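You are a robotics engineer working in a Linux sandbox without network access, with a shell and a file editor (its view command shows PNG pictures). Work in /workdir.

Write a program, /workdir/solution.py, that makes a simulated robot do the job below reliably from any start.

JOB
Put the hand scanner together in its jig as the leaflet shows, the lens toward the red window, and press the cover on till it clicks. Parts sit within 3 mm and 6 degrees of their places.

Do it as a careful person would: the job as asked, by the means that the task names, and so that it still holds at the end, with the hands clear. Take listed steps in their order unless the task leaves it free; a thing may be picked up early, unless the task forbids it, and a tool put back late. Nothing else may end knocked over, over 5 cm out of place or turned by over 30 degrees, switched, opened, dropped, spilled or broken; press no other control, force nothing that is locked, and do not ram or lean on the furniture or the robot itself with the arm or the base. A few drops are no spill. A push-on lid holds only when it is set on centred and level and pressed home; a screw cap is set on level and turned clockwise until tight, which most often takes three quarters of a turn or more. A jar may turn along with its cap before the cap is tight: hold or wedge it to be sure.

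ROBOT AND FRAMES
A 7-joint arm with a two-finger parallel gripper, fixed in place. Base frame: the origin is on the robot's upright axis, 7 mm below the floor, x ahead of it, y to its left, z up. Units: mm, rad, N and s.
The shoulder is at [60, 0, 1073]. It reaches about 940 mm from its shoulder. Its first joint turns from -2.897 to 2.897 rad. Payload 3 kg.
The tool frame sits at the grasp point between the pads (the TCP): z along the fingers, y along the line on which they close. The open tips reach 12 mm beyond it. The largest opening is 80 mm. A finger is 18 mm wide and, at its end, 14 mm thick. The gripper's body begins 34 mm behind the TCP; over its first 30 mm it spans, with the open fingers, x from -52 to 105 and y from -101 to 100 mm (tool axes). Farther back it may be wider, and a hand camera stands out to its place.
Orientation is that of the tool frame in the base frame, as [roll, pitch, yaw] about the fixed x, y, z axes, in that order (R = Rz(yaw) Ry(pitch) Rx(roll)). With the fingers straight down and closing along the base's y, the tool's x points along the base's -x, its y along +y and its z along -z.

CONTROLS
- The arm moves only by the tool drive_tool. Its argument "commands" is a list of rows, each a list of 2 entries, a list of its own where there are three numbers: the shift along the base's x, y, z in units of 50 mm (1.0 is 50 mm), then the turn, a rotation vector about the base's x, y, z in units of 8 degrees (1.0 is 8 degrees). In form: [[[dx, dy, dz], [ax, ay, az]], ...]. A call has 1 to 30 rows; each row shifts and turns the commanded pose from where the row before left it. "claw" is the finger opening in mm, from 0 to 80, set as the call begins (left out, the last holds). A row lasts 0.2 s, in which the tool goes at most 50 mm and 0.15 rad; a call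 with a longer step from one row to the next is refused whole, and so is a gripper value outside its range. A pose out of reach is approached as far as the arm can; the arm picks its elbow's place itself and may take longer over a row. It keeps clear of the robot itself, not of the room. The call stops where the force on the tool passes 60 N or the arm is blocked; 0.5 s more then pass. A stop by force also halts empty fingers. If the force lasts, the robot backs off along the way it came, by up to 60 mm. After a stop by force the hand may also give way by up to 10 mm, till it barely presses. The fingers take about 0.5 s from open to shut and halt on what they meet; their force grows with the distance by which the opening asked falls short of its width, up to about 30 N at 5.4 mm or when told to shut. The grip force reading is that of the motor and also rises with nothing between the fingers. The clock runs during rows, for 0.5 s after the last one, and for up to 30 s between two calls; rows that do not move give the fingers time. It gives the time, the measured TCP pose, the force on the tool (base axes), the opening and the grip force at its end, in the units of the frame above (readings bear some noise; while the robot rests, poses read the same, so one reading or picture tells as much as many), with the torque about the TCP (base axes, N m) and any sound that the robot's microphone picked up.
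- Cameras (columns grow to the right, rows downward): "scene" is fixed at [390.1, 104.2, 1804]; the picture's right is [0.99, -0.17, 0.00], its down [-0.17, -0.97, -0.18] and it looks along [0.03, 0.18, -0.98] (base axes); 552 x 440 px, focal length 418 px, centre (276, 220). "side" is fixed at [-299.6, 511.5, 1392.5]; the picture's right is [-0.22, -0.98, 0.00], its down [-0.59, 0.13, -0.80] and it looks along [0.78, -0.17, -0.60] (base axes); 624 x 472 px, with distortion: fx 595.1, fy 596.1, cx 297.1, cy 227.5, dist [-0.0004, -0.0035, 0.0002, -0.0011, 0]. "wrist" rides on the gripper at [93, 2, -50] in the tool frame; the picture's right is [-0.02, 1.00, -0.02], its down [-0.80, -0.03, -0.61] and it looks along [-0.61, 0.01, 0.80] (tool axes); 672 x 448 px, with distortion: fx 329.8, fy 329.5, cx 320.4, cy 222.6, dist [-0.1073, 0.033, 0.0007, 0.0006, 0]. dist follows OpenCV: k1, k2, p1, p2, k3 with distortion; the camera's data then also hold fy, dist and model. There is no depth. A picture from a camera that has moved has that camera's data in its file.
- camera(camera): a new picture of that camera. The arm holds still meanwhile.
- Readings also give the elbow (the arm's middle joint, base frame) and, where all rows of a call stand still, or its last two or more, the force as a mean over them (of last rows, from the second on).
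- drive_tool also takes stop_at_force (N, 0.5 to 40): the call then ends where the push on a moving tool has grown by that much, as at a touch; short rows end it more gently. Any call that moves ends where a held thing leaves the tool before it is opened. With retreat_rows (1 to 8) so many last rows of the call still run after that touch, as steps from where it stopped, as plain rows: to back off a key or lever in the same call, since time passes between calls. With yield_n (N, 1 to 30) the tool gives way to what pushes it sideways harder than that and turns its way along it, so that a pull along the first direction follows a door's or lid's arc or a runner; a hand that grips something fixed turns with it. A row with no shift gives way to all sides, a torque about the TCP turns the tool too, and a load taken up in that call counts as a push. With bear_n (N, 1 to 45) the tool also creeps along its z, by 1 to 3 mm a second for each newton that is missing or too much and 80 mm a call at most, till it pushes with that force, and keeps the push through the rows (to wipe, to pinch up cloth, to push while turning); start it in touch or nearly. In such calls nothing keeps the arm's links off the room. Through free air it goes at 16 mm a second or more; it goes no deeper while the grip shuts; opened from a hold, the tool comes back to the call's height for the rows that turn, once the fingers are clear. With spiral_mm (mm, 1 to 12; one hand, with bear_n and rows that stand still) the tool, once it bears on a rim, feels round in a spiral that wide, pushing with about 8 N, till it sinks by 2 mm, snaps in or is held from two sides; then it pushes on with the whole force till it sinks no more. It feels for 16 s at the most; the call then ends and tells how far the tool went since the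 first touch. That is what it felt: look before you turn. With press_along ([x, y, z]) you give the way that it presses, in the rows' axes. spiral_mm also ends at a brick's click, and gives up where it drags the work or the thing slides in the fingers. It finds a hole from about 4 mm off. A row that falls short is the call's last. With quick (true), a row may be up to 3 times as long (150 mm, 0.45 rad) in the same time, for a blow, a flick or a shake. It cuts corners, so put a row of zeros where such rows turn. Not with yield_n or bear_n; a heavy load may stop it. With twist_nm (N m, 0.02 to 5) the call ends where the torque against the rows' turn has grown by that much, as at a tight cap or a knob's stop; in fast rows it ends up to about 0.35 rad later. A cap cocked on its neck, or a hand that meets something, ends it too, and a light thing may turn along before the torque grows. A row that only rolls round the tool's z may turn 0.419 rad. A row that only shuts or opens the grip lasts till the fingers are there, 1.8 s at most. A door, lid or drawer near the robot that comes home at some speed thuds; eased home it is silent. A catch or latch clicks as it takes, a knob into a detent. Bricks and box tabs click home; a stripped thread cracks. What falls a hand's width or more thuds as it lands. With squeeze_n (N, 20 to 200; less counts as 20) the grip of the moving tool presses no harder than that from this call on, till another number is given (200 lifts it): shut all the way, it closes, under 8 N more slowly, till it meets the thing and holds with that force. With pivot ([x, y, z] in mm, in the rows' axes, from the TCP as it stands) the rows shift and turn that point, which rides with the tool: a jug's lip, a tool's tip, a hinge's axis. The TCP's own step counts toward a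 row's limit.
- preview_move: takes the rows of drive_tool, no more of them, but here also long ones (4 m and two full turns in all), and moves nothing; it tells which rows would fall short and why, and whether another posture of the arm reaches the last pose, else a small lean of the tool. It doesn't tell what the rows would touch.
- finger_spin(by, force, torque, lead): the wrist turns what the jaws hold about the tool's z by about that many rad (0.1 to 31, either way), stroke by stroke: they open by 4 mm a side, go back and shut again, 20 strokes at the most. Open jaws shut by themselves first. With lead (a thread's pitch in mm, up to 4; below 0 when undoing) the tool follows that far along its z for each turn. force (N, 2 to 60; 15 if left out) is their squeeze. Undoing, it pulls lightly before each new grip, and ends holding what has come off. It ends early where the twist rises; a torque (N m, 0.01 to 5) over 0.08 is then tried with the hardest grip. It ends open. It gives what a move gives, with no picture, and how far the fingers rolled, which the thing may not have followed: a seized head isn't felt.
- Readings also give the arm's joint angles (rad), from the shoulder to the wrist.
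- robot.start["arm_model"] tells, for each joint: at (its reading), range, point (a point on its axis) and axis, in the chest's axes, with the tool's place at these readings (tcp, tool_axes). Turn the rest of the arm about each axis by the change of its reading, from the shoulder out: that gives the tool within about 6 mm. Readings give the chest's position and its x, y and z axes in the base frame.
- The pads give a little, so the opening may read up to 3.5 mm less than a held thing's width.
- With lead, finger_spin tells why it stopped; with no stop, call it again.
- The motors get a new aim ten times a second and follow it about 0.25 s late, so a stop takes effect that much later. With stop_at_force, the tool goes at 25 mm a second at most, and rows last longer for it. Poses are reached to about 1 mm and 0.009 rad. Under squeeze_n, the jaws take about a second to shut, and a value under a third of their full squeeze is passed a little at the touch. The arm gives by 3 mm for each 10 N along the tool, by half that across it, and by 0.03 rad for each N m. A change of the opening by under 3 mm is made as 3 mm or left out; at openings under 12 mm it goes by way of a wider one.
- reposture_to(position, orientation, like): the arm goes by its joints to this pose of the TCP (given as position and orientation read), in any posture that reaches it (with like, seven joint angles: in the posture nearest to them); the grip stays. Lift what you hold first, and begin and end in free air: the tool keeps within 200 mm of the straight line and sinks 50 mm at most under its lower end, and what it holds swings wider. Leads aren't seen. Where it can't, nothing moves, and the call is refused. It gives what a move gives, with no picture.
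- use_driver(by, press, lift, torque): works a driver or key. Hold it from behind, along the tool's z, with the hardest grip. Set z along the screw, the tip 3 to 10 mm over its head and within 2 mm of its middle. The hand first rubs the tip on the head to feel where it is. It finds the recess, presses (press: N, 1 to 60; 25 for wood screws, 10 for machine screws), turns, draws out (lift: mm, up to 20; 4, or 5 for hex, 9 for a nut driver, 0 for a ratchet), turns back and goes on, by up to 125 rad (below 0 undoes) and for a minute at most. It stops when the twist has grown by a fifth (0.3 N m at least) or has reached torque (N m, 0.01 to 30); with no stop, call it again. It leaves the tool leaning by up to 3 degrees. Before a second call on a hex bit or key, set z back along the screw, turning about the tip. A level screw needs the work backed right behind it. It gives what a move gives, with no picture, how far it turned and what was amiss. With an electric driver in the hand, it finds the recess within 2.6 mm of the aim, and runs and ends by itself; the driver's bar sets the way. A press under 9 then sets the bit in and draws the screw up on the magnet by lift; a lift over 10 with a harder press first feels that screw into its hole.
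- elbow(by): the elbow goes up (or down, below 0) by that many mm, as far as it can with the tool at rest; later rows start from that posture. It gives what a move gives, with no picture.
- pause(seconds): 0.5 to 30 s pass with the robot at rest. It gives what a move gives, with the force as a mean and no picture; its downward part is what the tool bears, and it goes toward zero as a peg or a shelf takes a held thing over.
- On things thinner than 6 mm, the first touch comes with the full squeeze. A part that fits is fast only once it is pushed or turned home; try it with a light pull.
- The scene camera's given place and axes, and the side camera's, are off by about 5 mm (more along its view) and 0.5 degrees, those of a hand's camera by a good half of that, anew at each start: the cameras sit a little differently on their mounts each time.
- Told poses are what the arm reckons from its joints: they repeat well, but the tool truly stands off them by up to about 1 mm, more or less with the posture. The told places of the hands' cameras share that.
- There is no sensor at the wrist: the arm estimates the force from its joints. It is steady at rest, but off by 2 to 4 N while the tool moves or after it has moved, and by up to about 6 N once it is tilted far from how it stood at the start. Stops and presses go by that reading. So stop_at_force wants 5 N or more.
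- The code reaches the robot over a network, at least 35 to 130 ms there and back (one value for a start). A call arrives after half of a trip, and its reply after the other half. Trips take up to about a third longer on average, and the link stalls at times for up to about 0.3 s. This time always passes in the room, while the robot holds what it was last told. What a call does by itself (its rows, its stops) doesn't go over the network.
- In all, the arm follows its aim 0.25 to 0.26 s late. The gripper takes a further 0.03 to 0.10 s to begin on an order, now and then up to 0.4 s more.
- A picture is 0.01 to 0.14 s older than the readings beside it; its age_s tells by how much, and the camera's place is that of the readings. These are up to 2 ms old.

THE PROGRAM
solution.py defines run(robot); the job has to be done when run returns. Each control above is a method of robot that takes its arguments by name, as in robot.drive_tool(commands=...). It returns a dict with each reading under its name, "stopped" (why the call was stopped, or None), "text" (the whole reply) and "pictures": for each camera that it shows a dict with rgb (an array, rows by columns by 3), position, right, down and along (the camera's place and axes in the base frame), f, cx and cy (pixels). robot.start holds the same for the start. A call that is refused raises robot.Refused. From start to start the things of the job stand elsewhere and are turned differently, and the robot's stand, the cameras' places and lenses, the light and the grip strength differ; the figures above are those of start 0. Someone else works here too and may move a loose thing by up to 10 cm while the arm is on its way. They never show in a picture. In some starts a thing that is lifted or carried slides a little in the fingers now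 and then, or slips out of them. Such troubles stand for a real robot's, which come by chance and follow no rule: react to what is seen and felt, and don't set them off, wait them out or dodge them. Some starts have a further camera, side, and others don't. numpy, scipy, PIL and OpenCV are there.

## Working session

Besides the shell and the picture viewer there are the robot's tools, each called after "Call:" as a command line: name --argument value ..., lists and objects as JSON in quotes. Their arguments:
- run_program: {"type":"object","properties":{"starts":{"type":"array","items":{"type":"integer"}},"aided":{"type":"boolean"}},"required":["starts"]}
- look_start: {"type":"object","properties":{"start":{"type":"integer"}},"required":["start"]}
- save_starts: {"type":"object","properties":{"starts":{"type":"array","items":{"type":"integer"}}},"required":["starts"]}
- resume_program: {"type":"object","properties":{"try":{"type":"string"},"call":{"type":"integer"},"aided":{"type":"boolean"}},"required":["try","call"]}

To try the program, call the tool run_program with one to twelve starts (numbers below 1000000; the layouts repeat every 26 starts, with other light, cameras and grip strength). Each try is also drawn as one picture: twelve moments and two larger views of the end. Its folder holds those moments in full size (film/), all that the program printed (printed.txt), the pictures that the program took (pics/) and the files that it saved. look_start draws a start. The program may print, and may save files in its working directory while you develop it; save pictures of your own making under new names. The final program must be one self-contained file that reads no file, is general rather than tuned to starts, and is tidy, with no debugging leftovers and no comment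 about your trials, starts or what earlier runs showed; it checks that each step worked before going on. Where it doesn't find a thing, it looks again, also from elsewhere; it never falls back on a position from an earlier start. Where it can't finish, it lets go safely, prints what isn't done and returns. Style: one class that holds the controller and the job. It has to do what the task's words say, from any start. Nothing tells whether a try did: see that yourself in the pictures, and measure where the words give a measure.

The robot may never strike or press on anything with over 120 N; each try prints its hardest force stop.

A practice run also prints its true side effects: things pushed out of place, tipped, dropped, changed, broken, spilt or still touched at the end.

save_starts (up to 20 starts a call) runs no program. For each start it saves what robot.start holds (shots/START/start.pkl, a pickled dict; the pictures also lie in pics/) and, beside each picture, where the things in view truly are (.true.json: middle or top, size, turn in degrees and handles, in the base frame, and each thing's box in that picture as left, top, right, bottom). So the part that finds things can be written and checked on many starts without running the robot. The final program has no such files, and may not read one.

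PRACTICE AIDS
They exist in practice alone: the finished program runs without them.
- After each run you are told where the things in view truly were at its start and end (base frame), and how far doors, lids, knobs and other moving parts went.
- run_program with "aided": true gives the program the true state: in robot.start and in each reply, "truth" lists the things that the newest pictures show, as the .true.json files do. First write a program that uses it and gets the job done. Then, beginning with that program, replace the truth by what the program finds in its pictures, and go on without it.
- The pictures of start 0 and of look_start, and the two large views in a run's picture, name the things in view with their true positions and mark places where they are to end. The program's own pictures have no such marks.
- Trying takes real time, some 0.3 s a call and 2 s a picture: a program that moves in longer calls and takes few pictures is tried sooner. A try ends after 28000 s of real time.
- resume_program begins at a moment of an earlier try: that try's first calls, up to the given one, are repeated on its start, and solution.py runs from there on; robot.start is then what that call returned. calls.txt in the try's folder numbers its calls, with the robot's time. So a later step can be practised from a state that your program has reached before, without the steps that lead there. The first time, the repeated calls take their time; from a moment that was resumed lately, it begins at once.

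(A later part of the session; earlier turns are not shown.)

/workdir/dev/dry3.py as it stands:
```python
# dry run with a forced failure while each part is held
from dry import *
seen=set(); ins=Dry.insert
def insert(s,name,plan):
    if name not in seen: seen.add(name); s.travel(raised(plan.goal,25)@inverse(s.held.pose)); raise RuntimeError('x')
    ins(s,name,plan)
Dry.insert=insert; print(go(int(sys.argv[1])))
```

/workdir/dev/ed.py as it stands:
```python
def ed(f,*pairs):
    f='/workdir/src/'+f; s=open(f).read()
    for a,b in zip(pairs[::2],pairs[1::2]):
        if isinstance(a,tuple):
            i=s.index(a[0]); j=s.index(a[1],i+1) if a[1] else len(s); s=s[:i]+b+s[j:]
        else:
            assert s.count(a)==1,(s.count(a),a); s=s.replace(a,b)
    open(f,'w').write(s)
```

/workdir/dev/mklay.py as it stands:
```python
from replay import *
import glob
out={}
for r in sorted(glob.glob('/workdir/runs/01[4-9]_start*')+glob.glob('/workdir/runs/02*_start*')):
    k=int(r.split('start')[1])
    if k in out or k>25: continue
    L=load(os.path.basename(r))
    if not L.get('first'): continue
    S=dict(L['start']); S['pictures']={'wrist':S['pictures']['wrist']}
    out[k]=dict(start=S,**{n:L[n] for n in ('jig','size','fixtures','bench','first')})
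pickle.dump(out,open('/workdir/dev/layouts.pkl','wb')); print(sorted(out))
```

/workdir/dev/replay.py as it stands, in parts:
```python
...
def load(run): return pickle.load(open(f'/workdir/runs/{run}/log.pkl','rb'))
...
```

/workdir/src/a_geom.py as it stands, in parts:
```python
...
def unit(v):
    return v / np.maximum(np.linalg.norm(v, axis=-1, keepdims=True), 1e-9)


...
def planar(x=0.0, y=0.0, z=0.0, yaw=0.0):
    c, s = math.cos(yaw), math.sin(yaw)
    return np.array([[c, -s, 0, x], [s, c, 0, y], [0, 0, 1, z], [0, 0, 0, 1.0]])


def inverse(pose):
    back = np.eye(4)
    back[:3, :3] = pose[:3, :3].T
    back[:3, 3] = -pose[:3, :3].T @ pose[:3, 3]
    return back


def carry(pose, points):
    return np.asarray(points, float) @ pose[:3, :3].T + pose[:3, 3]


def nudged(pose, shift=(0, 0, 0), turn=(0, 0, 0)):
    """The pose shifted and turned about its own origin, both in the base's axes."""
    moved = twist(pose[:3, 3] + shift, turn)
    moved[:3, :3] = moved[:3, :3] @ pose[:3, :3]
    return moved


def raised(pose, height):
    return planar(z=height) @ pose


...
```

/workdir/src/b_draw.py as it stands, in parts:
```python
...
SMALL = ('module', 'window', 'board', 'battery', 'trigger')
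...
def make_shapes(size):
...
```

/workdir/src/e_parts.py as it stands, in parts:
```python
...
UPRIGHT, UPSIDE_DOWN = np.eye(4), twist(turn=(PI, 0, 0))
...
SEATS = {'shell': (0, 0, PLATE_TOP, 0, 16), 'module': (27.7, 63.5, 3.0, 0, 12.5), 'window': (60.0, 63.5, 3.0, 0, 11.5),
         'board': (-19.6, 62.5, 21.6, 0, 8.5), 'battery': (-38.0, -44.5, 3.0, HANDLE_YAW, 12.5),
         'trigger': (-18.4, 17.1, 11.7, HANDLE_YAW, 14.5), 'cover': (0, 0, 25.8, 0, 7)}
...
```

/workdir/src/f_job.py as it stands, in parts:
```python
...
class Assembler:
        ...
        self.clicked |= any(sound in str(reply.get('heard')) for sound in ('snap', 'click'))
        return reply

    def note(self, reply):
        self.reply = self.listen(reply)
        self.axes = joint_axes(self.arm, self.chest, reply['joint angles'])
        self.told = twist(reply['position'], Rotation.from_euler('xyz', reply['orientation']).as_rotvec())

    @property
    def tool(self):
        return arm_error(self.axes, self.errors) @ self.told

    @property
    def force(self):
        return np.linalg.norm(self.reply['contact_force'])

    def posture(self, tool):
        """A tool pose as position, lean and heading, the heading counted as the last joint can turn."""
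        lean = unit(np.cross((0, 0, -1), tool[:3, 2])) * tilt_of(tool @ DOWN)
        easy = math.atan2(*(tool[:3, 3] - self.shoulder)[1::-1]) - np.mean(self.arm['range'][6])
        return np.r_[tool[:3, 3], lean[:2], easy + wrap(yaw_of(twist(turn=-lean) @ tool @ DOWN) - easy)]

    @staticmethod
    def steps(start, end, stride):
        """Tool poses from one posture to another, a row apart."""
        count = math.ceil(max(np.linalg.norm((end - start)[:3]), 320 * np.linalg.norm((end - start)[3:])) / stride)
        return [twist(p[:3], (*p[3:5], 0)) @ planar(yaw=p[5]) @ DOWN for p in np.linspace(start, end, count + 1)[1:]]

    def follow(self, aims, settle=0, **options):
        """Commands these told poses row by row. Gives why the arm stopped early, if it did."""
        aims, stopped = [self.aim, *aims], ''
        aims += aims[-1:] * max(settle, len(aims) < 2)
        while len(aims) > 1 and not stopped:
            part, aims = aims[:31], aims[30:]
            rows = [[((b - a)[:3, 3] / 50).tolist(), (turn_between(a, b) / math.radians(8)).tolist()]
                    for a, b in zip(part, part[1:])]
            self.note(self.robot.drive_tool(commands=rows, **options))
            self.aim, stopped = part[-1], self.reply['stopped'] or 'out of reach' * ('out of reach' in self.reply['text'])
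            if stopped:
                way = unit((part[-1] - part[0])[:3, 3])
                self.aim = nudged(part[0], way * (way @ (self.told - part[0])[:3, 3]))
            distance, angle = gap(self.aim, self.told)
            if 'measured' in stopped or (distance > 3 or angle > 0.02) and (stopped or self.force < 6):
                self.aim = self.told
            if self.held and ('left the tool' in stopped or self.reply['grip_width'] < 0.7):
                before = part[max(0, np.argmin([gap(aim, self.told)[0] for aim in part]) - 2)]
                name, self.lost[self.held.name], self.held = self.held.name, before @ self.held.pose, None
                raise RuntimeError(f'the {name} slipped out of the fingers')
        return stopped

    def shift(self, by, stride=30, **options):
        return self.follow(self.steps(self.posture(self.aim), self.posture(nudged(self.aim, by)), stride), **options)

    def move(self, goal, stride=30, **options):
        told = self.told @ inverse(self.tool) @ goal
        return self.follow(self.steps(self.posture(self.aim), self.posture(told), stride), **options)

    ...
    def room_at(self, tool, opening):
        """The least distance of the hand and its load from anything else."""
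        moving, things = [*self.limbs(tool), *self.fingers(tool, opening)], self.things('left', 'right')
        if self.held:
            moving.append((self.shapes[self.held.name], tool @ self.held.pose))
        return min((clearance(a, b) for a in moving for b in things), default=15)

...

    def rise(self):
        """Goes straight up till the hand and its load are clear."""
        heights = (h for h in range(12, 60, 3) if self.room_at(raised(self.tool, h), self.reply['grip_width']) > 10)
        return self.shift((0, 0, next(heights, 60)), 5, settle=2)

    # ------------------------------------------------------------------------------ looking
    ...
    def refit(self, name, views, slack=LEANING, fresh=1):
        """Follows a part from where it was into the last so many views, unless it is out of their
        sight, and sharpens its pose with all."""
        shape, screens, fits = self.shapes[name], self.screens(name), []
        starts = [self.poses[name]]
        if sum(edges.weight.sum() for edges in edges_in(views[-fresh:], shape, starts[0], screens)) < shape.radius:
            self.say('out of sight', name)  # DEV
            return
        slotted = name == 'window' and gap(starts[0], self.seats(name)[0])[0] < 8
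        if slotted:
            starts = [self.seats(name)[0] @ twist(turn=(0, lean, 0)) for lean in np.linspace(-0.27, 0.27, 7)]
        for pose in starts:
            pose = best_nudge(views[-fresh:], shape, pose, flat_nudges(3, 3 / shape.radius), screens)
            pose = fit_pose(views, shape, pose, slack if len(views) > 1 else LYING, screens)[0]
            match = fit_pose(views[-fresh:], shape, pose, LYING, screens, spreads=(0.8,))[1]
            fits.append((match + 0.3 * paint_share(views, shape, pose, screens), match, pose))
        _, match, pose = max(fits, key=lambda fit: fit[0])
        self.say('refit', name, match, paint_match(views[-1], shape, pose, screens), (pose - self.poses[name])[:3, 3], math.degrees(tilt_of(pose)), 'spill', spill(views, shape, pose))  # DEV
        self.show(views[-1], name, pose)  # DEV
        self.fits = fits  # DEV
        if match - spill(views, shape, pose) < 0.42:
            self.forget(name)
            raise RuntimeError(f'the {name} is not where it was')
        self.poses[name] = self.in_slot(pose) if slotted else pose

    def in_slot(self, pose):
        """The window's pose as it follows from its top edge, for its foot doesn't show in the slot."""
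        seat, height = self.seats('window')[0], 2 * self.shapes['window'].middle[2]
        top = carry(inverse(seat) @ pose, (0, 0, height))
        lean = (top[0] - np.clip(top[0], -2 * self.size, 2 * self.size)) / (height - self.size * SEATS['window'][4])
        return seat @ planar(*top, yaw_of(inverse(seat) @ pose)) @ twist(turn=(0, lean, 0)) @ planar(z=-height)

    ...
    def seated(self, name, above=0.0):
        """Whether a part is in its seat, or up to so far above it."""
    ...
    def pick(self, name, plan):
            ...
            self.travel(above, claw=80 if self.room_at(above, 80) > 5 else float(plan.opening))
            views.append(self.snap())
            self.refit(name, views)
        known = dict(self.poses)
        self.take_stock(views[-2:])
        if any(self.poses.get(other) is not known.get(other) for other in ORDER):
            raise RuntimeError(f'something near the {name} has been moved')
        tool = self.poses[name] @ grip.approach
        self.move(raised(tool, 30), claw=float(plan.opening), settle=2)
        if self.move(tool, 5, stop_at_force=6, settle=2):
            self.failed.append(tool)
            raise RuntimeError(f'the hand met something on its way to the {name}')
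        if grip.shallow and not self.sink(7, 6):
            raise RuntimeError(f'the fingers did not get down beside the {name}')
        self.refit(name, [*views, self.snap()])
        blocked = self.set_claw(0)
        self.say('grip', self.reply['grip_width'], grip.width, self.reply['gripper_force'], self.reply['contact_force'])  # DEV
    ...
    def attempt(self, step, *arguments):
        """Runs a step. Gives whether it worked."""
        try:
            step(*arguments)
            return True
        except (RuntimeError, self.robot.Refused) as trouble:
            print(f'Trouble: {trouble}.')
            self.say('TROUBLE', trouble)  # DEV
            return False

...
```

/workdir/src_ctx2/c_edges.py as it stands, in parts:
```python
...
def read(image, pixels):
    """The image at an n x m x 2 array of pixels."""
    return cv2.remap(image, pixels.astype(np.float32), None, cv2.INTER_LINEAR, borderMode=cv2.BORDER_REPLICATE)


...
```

```bash
cd /workdir; grep -l "234 sits trigger" runs/*/say.txt; f=$(grep -l "234 sits trigger \[\[0.6" runs/*/say.txt); grep -n -B12 -A12 "234 sits trigger" $f | cut -c1-170; for r in 019_start23 022_start4; do echo $r; grep -A9 "sits trigger" runs/$r/say.txt | cut -c1-150 | head -24; done; cat dev/ends.py
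```

```text
runs/016_start5/say.txt
134-214 refit trigger 0.67 0.95 [0.3 0.1 0.3] 0.19
135-215 grip 21.20 21.63 57.30 [-2.4 -2.8 -0.2]
136-218 held trigger 0.75 0.98 [0.1 -0.4 -0.4] [0.1 0.0 -1.1]
137-221 held trigger 0.65 0.95 [-3.3 0.3 0.7] [-0.8 -5.9 1.0]
138-221 refit shell 0.74 0.82 [-0.1 -0.1 -0.3] 0.16
139-223 held trigger 0.63 0.98 [0.1 0.1 -0.0] [-0.0 -0.2 0.4]
140-223 refit shell 0.70 0.82 [-0.1 0.0 0.1] 0.19
141-225 aimed [-0.3 -0.4 19.1] [0.3 -0.2 0.3]
142-226 lowered [-0.3 -0.4 1.8] True [-2.4 -1.0 1.1]
143-227 pushed [-0.1 -0.4 1.7] [-1.7 -1.1 3.5]
144-228 held trigger 0.63 0.99 [0.0 -0.1 -0.0] [0.4 0.4 0.1]
145-234 refit trigger 0.60 0.97 [1.2 0.1 0.8] 3.30
146:234 sits trigger [[0.6 0.4 2.5]] 3.69 True [true [0.1 0.0 1.0] -1.9 8]
147-238 refit shell 0.72 0.74 [-0.2 0.3 -0.4] 0.16
148-238 refit module 0.80 0.73 [0.2 -0.1 -0.4] 0.44
149-238 refit window 0.78 0.60 [0.4 -0.5 -0.5] 0.54
150-238 refit board 0.82 0.60 [-0.0 0.4 -0.5] 0.28
151-238 refit battery 0.88 0.96 [-0.1 -0.2 0.1] 0.68
152-238 refit trigger 0.74 0.95 [-0.7 0.4 -0.1] 6.25
153-238 PLAN trigger 3.05 21.63 39.63 0 [19.1 -6.5 29.7] 0.00 166.17
154-240 refit trigger 0.68 0.94 [-0.1 0.1 0.1] 6.34
155-242 refit trigger 0.75 0.98 [0.2 -0.0 1.5] 8.36
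156-242 still shell [0.8 0.8] 0.64
157-242 still module [0.7 0.7] 0.80
158-242 still window [0.6 0.7] 0.79
019_start23
245 sits trigger [[-0.5 0.0 0.4]] 2.34 True [true [-0.0 0.8 1.1] -0.1 4]
249 refit shell 0.73 0.74 [-0.2 0.3 0.2] 0.33
249 refit module 0.83 0.78 [-0.4 0.2 0.3] 0.48
249 refit window 0.79 0.61 [-0.4 0.7 -0.0] 0.38
249 refit board 0.84 0.69 [-0.7 0.5 0.2] 0.33
249 refit battery 0.86 0.98 [-0.6 0.4 0.4] 0.52
249 refit trigger 0.82 0.96 [-0.3 0.1 0.1] 3.15
249 PLAN cover 1.91 40.51 58.51 0 [-27.2 -14.2 16.3] 0.00 76.21
251 refit cover 0.77 0.93 [1.1 0.3 -0.0] 0.11
253 refit cover 0.77 0.95 [-0.1 -0.1 0.3] 0.15
--
358 sits trigger [[-0.5 0.4 0.0]] 2.18 True [true [-0.9 0.4 1.1] -0.0 4]
362 refit shell 0.73 0.75 [0.6 1.1 -0.5] 0.18
362 refit module 0.82 0.79 [0.5 1.3 -0.3] 0.80
362 refit window 0.79 0.62 [0.5 2.0 -0.1] 0.30
362 refit board 0.86 0.71 [-0.1 1.5 -0.0] 0.30
362 refit battery 0.87 0.97 [0.2 0.6 -0.1] 1.01
362 refit trigger 0.82 0.97 [-0.1 0.6 -0.4] 3.07
362 PLAN cover 1.91 40.51 58.51 0 [-27.2 -14.2 16.3] 0.00 76.24
364 refit cover 0.78 0.95 [0.3 -0.1 -0.0] 0.16
366 refit cover 0.77 0.95 [-0.2 0.1 0.2] 0.16
022_start4
367 sits trigger [[-0.2 -0.1 -0.3]] 2.38 True [true [-0.0 -1.1 -0.2] -0.5 4]
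371 refit shell 0.71 0.71 [-0.4 0.1 -0.2] 0.09 spill 0.00
371 refit module 0.82 0.79 [-0.7 -0.4 -0.1] 0.30 spill 0.01
371 refit window 0.78 0.84 [-2.5 0.9 0.7] 10.09 spill 0.00
371 refit board 0.86 0.64 [-1.5 -0.4 0.1] 0.39 spill 0.00
371 refit battery 0.90 0.99 [0.3 0.3 0.1] 0.53 spill 0.02
371 refit trigger 0.83 0.95 [-0.4 0.2 0.0] 3.32 spill 0.00
376 pinched 1.60 [2.9 1.9 2.4]
382 refit window 0.82 0.89 [-0.2 1.2 -0.2] 0.16 spill 0.00
382 sits window [[-0.4 0.0 0.1]] 0.01 True [true [0.7 -1.1 -0.3] -0.2 0]
--
520 sits trigger [[0.0 -0.1 -0.4]] 2.32 True [true [0.9 -0.8 -0.2] -0.1 4]
524 refit shell 0.71 0.69 [-0.0 0.1 -0.4] 0.11 spill 0.00
524 refit module 0.80 0.81 [1.1 0.4 -0.0] 0.49 spill 0.01
524 refit window 0.80 0.90 [1.6 0.6 -0.2] 7.23 spill 0.00
524 refit board 0.87 0.66 [0.6 -0.2 -0.4] 0.34 spill 0.00
524 refit battery 0.90 0.97 [0.9 0.3 -0.3] 0.52 spill 0.03
524 refit trigger 0.84 0.96 [-0.3 0.3 0.1] 3.29 spill 0.00
528 pinched 1.60 [2.3 2.5 2.1]
534 refit window 0.82 0.88 [0.1 -0.6 0.5] 0.07 spill 0.00
534 sits window [[0.0 -0.3 0.5]] 0.85 True [true [-0.1 -1.1 -0.0] -0.0 0]
from replay import *
import glob
for r in sorted(glob.glob(f'/workdir/runs/{sys.argv[1]}_start*')):
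    L=load(os.path.basename(r)); T={}
    for c in L['calls']:
        for t in c[2].get('truth') or (): T[NAMES.get(t['name'])]=t
    print(os.path.basename(r),{n:T[n]['tilt'] for n in ORDER if n in T})
```

```bash
cd /workdir; for r in 019_start23 022_start4; do echo $r; grep -B12 "PLAN trigger" runs/$r/say.txt | tail -13 | cut -c1-150; done; cd dev; python3 ends.py 019; python3 ends.py 020;  python3 ends.py 022
```

```text
019_start23
330 still shell [0.7] 0.61
330 still module [0.8] 0.65
330 still board [0.8] 0.62
330 still battery [0.9] 0.68
330 still trigger [0.9] 0.70
330 found cover 0.88 [true [-0.5 0.5 0.7] -0.2 0]
334 refit shell 0.73 0.74 [-1.1 -1.3 0.1] 0.30
334 refit module 0.81 0.80 [-0.3 -1.2 -0.1] 0.66
334 refit window 0.78 0.65 [-0.5 -1.8 -0.2] 0.42
334 refit board 0.83 0.69 [-0.7 -1.5 -0.1] 0.17
334 refit battery 0.88 0.98 [-1.0 -0.9 0.1] 0.79
334 refit trigger 0.82 0.95 [-1.0 -1.1 -0.1] 3.79
334 PLAN trigger 4.89 19.90 37.90 0 [17.6 -6.0 27.6] 0.00 165.67
022_start4
478 grip 48.80 50.31 58.00 [0.6 1.1 1.6]
480 held cover 0.43 14 [1.9 -0.1 1.6] [-0.3 -3.4 -1.4]
483 held cover 0.39 1 [-0.1 -0.1 -0.5] [0.4 -0.2 0.1]
486 aimed [-0.2 -0.3 3.7] [-0.2 0.1 -0.4]
487 lowered [0.1 0.4 0.1] True [3.5 1.3 -0.4]
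496 still shell [0.7 0.7] 0.73
496 still module [0.8 0.8] 0.75
496 still window [0.5] 0.76
496 still board [0.8 0.6] 0.77
496 still battery [0.9 0.9] 0.83
496 still trigger [0.9 0.9] 0.78
496 found cover 0.88 0 [true [0.4 -1.2 -0.3] -0.1 0] 0.25
496 PLAN trigger 5.02 19.60 37.60 0 [17.3 -5.9 27.2] 0.00 166.19
019_start11 {'shell': 0, 'module': 90, 'window': 0, 'board': 0, 'battery': 0, 'trigger': 0, 'cover': 0}
019_start19 {'shell': 0, 'module': 0, 'window': 0, 'board': 0, 'battery': 0, 'trigger': 4, 'cover': 0}
019_start20 {'shell': 0, 'module': 0, 'window': 0, 'board': 0, 'battery': 0, 'trigger': 4, 'cover': 0}
019_start21 {'shell': 0, 'module': 0, 'window': 0, 'board': 0, 'battery': 0, 'trigger': 90, 'cover': 0}
019_start22 {'shell': 0, 'module': 0, 'window': 0, 'board': 0, 'battery': 0, 'trigger': 4, 'cover': 0}
019_start23 {'shell': 0, 'module': 0, 'window': 0, 'board': 0, 'battery': 0, 'trigger': 4, 'cover': 0}
019_start25 {'shell': 0, 'module': 0, 'window': 0, 'board': 0, 'battery': 0, 'trigger': 4, 'cover': 0}
019_start7 {'shell': 0, 'module': 0, 'window': 90, 'board': 0, 'battery': 0, 'trigger': 0, 'cover': 0}
019_start8 {'shell': 0, 'module': 0, 'window': 0, 'board': 0, 'battery': 0, 'trigger': 4, 'cover': 0}
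020_start1 {'shell': 0, 'module': 0, 'window': 90, 'board': 0, 'battery': 0, 'trigger': 4, 'cover': 0}
020_start2 {'shell': 0, 'module': 0, 'window': 90, 'board': 0, 'battery': 0, 'trigger': 4, 'cover': 0}
022_start0 {'shell': 0, 'module': 53, 'window': 0, 'board': 0, 'battery': 0, 'trigger': 0, 'cover': 0}
022_start4 {'shell': 0, 'module': 0, 'window': 0, 'board': 0, 'battery': 0, 'trigger': 4, 'cover': 0}
```

```bash
cd /workdir/dev; export OMP_NUM_THREADS=1 OPENBLAS_NUM_THREADS=1; cat > trig.py <<'E'
from replay import *
import glob
for r in sorted(glob.glob('/workdir/runs/019_start*')+glob.glob('/workdir/runs/02[02]_start*')):
    L=load(os.path.basename(r)); P=L['poses']; k=L['size']
    if 'trigger' not in P or 'shell' not in P: continue
    x,y,z,yaw,_=SEATS['trigger']; seat=P['shell']@planar(*k*np.array([x,y,z]),yaw); rel=inverse(seat)@P['trigger']
    m=make_shapes(k)['trigger'].middle
    print(os.path.basename(r),np.round(rel[:3,3],1),np.round(np.degrees(Rotation.from_matrix(rel[:3,:3]).as_rotvec()),1),np.round(carry(rel,m)-m,1))
    del L
E
python3 trig.py
```

```text
019_start11 [-352.7  -21.8  -19.7] [   0.2    0.9 -120.3] [-375.1  -24.   -19.8]
019_start19 [-0.6  0.1  0.2] [0.1 4.1 0.7] [ 0.4  0.2 -0.7]
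019_start20 [-0.1  0.   0.3] [0.1 3.9 0.7] [ 0.8  0.2 -0.5]
019_start22 [-0.2 -0.4  0.4] [-0.   3.4 -0.9] [ 0.5 -0.6 -0.3]
019_start23 [ 0.  -0.1  0.1] [0.  3.2 0.2] [ 0.7 -0.1 -0.6]
019_start25 [-0.1  0.2  0.4] [0.6 3.2 1.4] [ 0.7  0.3 -0.3]
019_start7 [-306.3   31.6  -17.6] [ -0.2   0.5 -99.8] [-324.3   26.6  -17.6]
019_start8 [-0.3 -0.4  0.5] [0.1 3.5 1.2] [ 0.5 -0.2 -0.1]
020_start1 [-0.3 -0.1  0.6] [0.2 3.9 0.2] [ 0.6 -0.1 -0.2]
020_start2 [-0.4 -0.1  0.4] [0.2 4.1 1. ] [ 0.6  0.  -0.5]
022_start0 [305.1 -54.5 -17.6] [   0.4    0.3 -125.2] [284.5 -55.6 -17.7]
022_start4 [-0.1 -0.1 -0. ] [0.1 3.7 0.9] [ 0.7  0.  -0.7]
```

```bash
cd /workdir; export OMP_NUM_THREADS=1 OPENBLAS_NUM_THREADS=1; cat > /tmp/e.py <<'E'
import sys; sys.path.insert(0,'dev')
from ed import ed
ed('f_job.py',
'''    def rise(self):
        """Goes straight up till the hand and its load are clear."""
        heights = (h for h in range(12, 60, 3) if self.room_at(raised(self.tool, h), self.reply['grip_width']) > 10)
        return self.shift((0, 0, next(heights, 60)), 5, settle=2)
''','''    @staticmethod
    def way_up(tool):
        """The most upward way that is square to the line on which the fingers close."""
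        return unit(np.cross(tool[:3, 1], np.cross((0, 0, 1), tool[:3, 1])))

    def rise(self):
        """Goes up till the hand and its load are clear."""
        way = UPRIGHT[:3, 2] if self.held else self.way_up(self.tool)
        clear = (by for by in range(12, 60, 3) if self.room_at(nudged(self.tool, by * way), self.opening) > 10)
        return self.shift(next(clear, 60) * way, 5, settle=2)
''',
"self.move(raised(tool, 30), claw=float(plan.opening), settle=2)","self.move(nudged(tool, 30 * self.way_up(tool)), claw=float(plan.opening), settle=2)",
'''        self.poses[name] = self.in_slot(pose) if slotted else pose
''','''        riders = [other for other in SMALL if name == 'shell' and self.seated(other)]
        self.poses.update({other: pose @ inverse(starts[0]) @ self.poses[other] for other in riders})
        self.poses[name] = self.in_slot(pose) if slotted else pose
''',
'''    def posture(self, tool):''','''    @property
    def opening(self):
        return self.reply['grip_width']

    def posture(self, tool):''',
"except (RuntimeError, self.robot.Refused) as trouble:","except (RuntimeError, ValueError, cv2.error, self.robot.Refused) as trouble:")
s=open('src/f_job.py').read()
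head,rest=s.split("    def posture(self, tool):",1)
rest=rest.replace("self.reply['grip_width']","self.opening")
open('src/f_job.py','w').write(head+"    def posture(self, tool):"+rest)
E
python3 /tmp/e.py; ./build.sh; cd dev; time python3 dry.py 5 7; python3 dry3.py 2; python3 mklay.py
```

```text
1902 solution.py
5 Done: the scanner is 9s | 
7 Done: the scanner is 11s | aside board 24.22
2 Done: the scanner is 15s | TROUBLE x
[0, 1, 2, 3, 4, 5, 6, 7, 8, 9, 10, 11, 12, 13, 14, 15, 16, 17, 18, 19, 20, 21, 22, 23, 24, 25]
real	0m11.592s
user	0m20.614s
sys	0m0.113s
```

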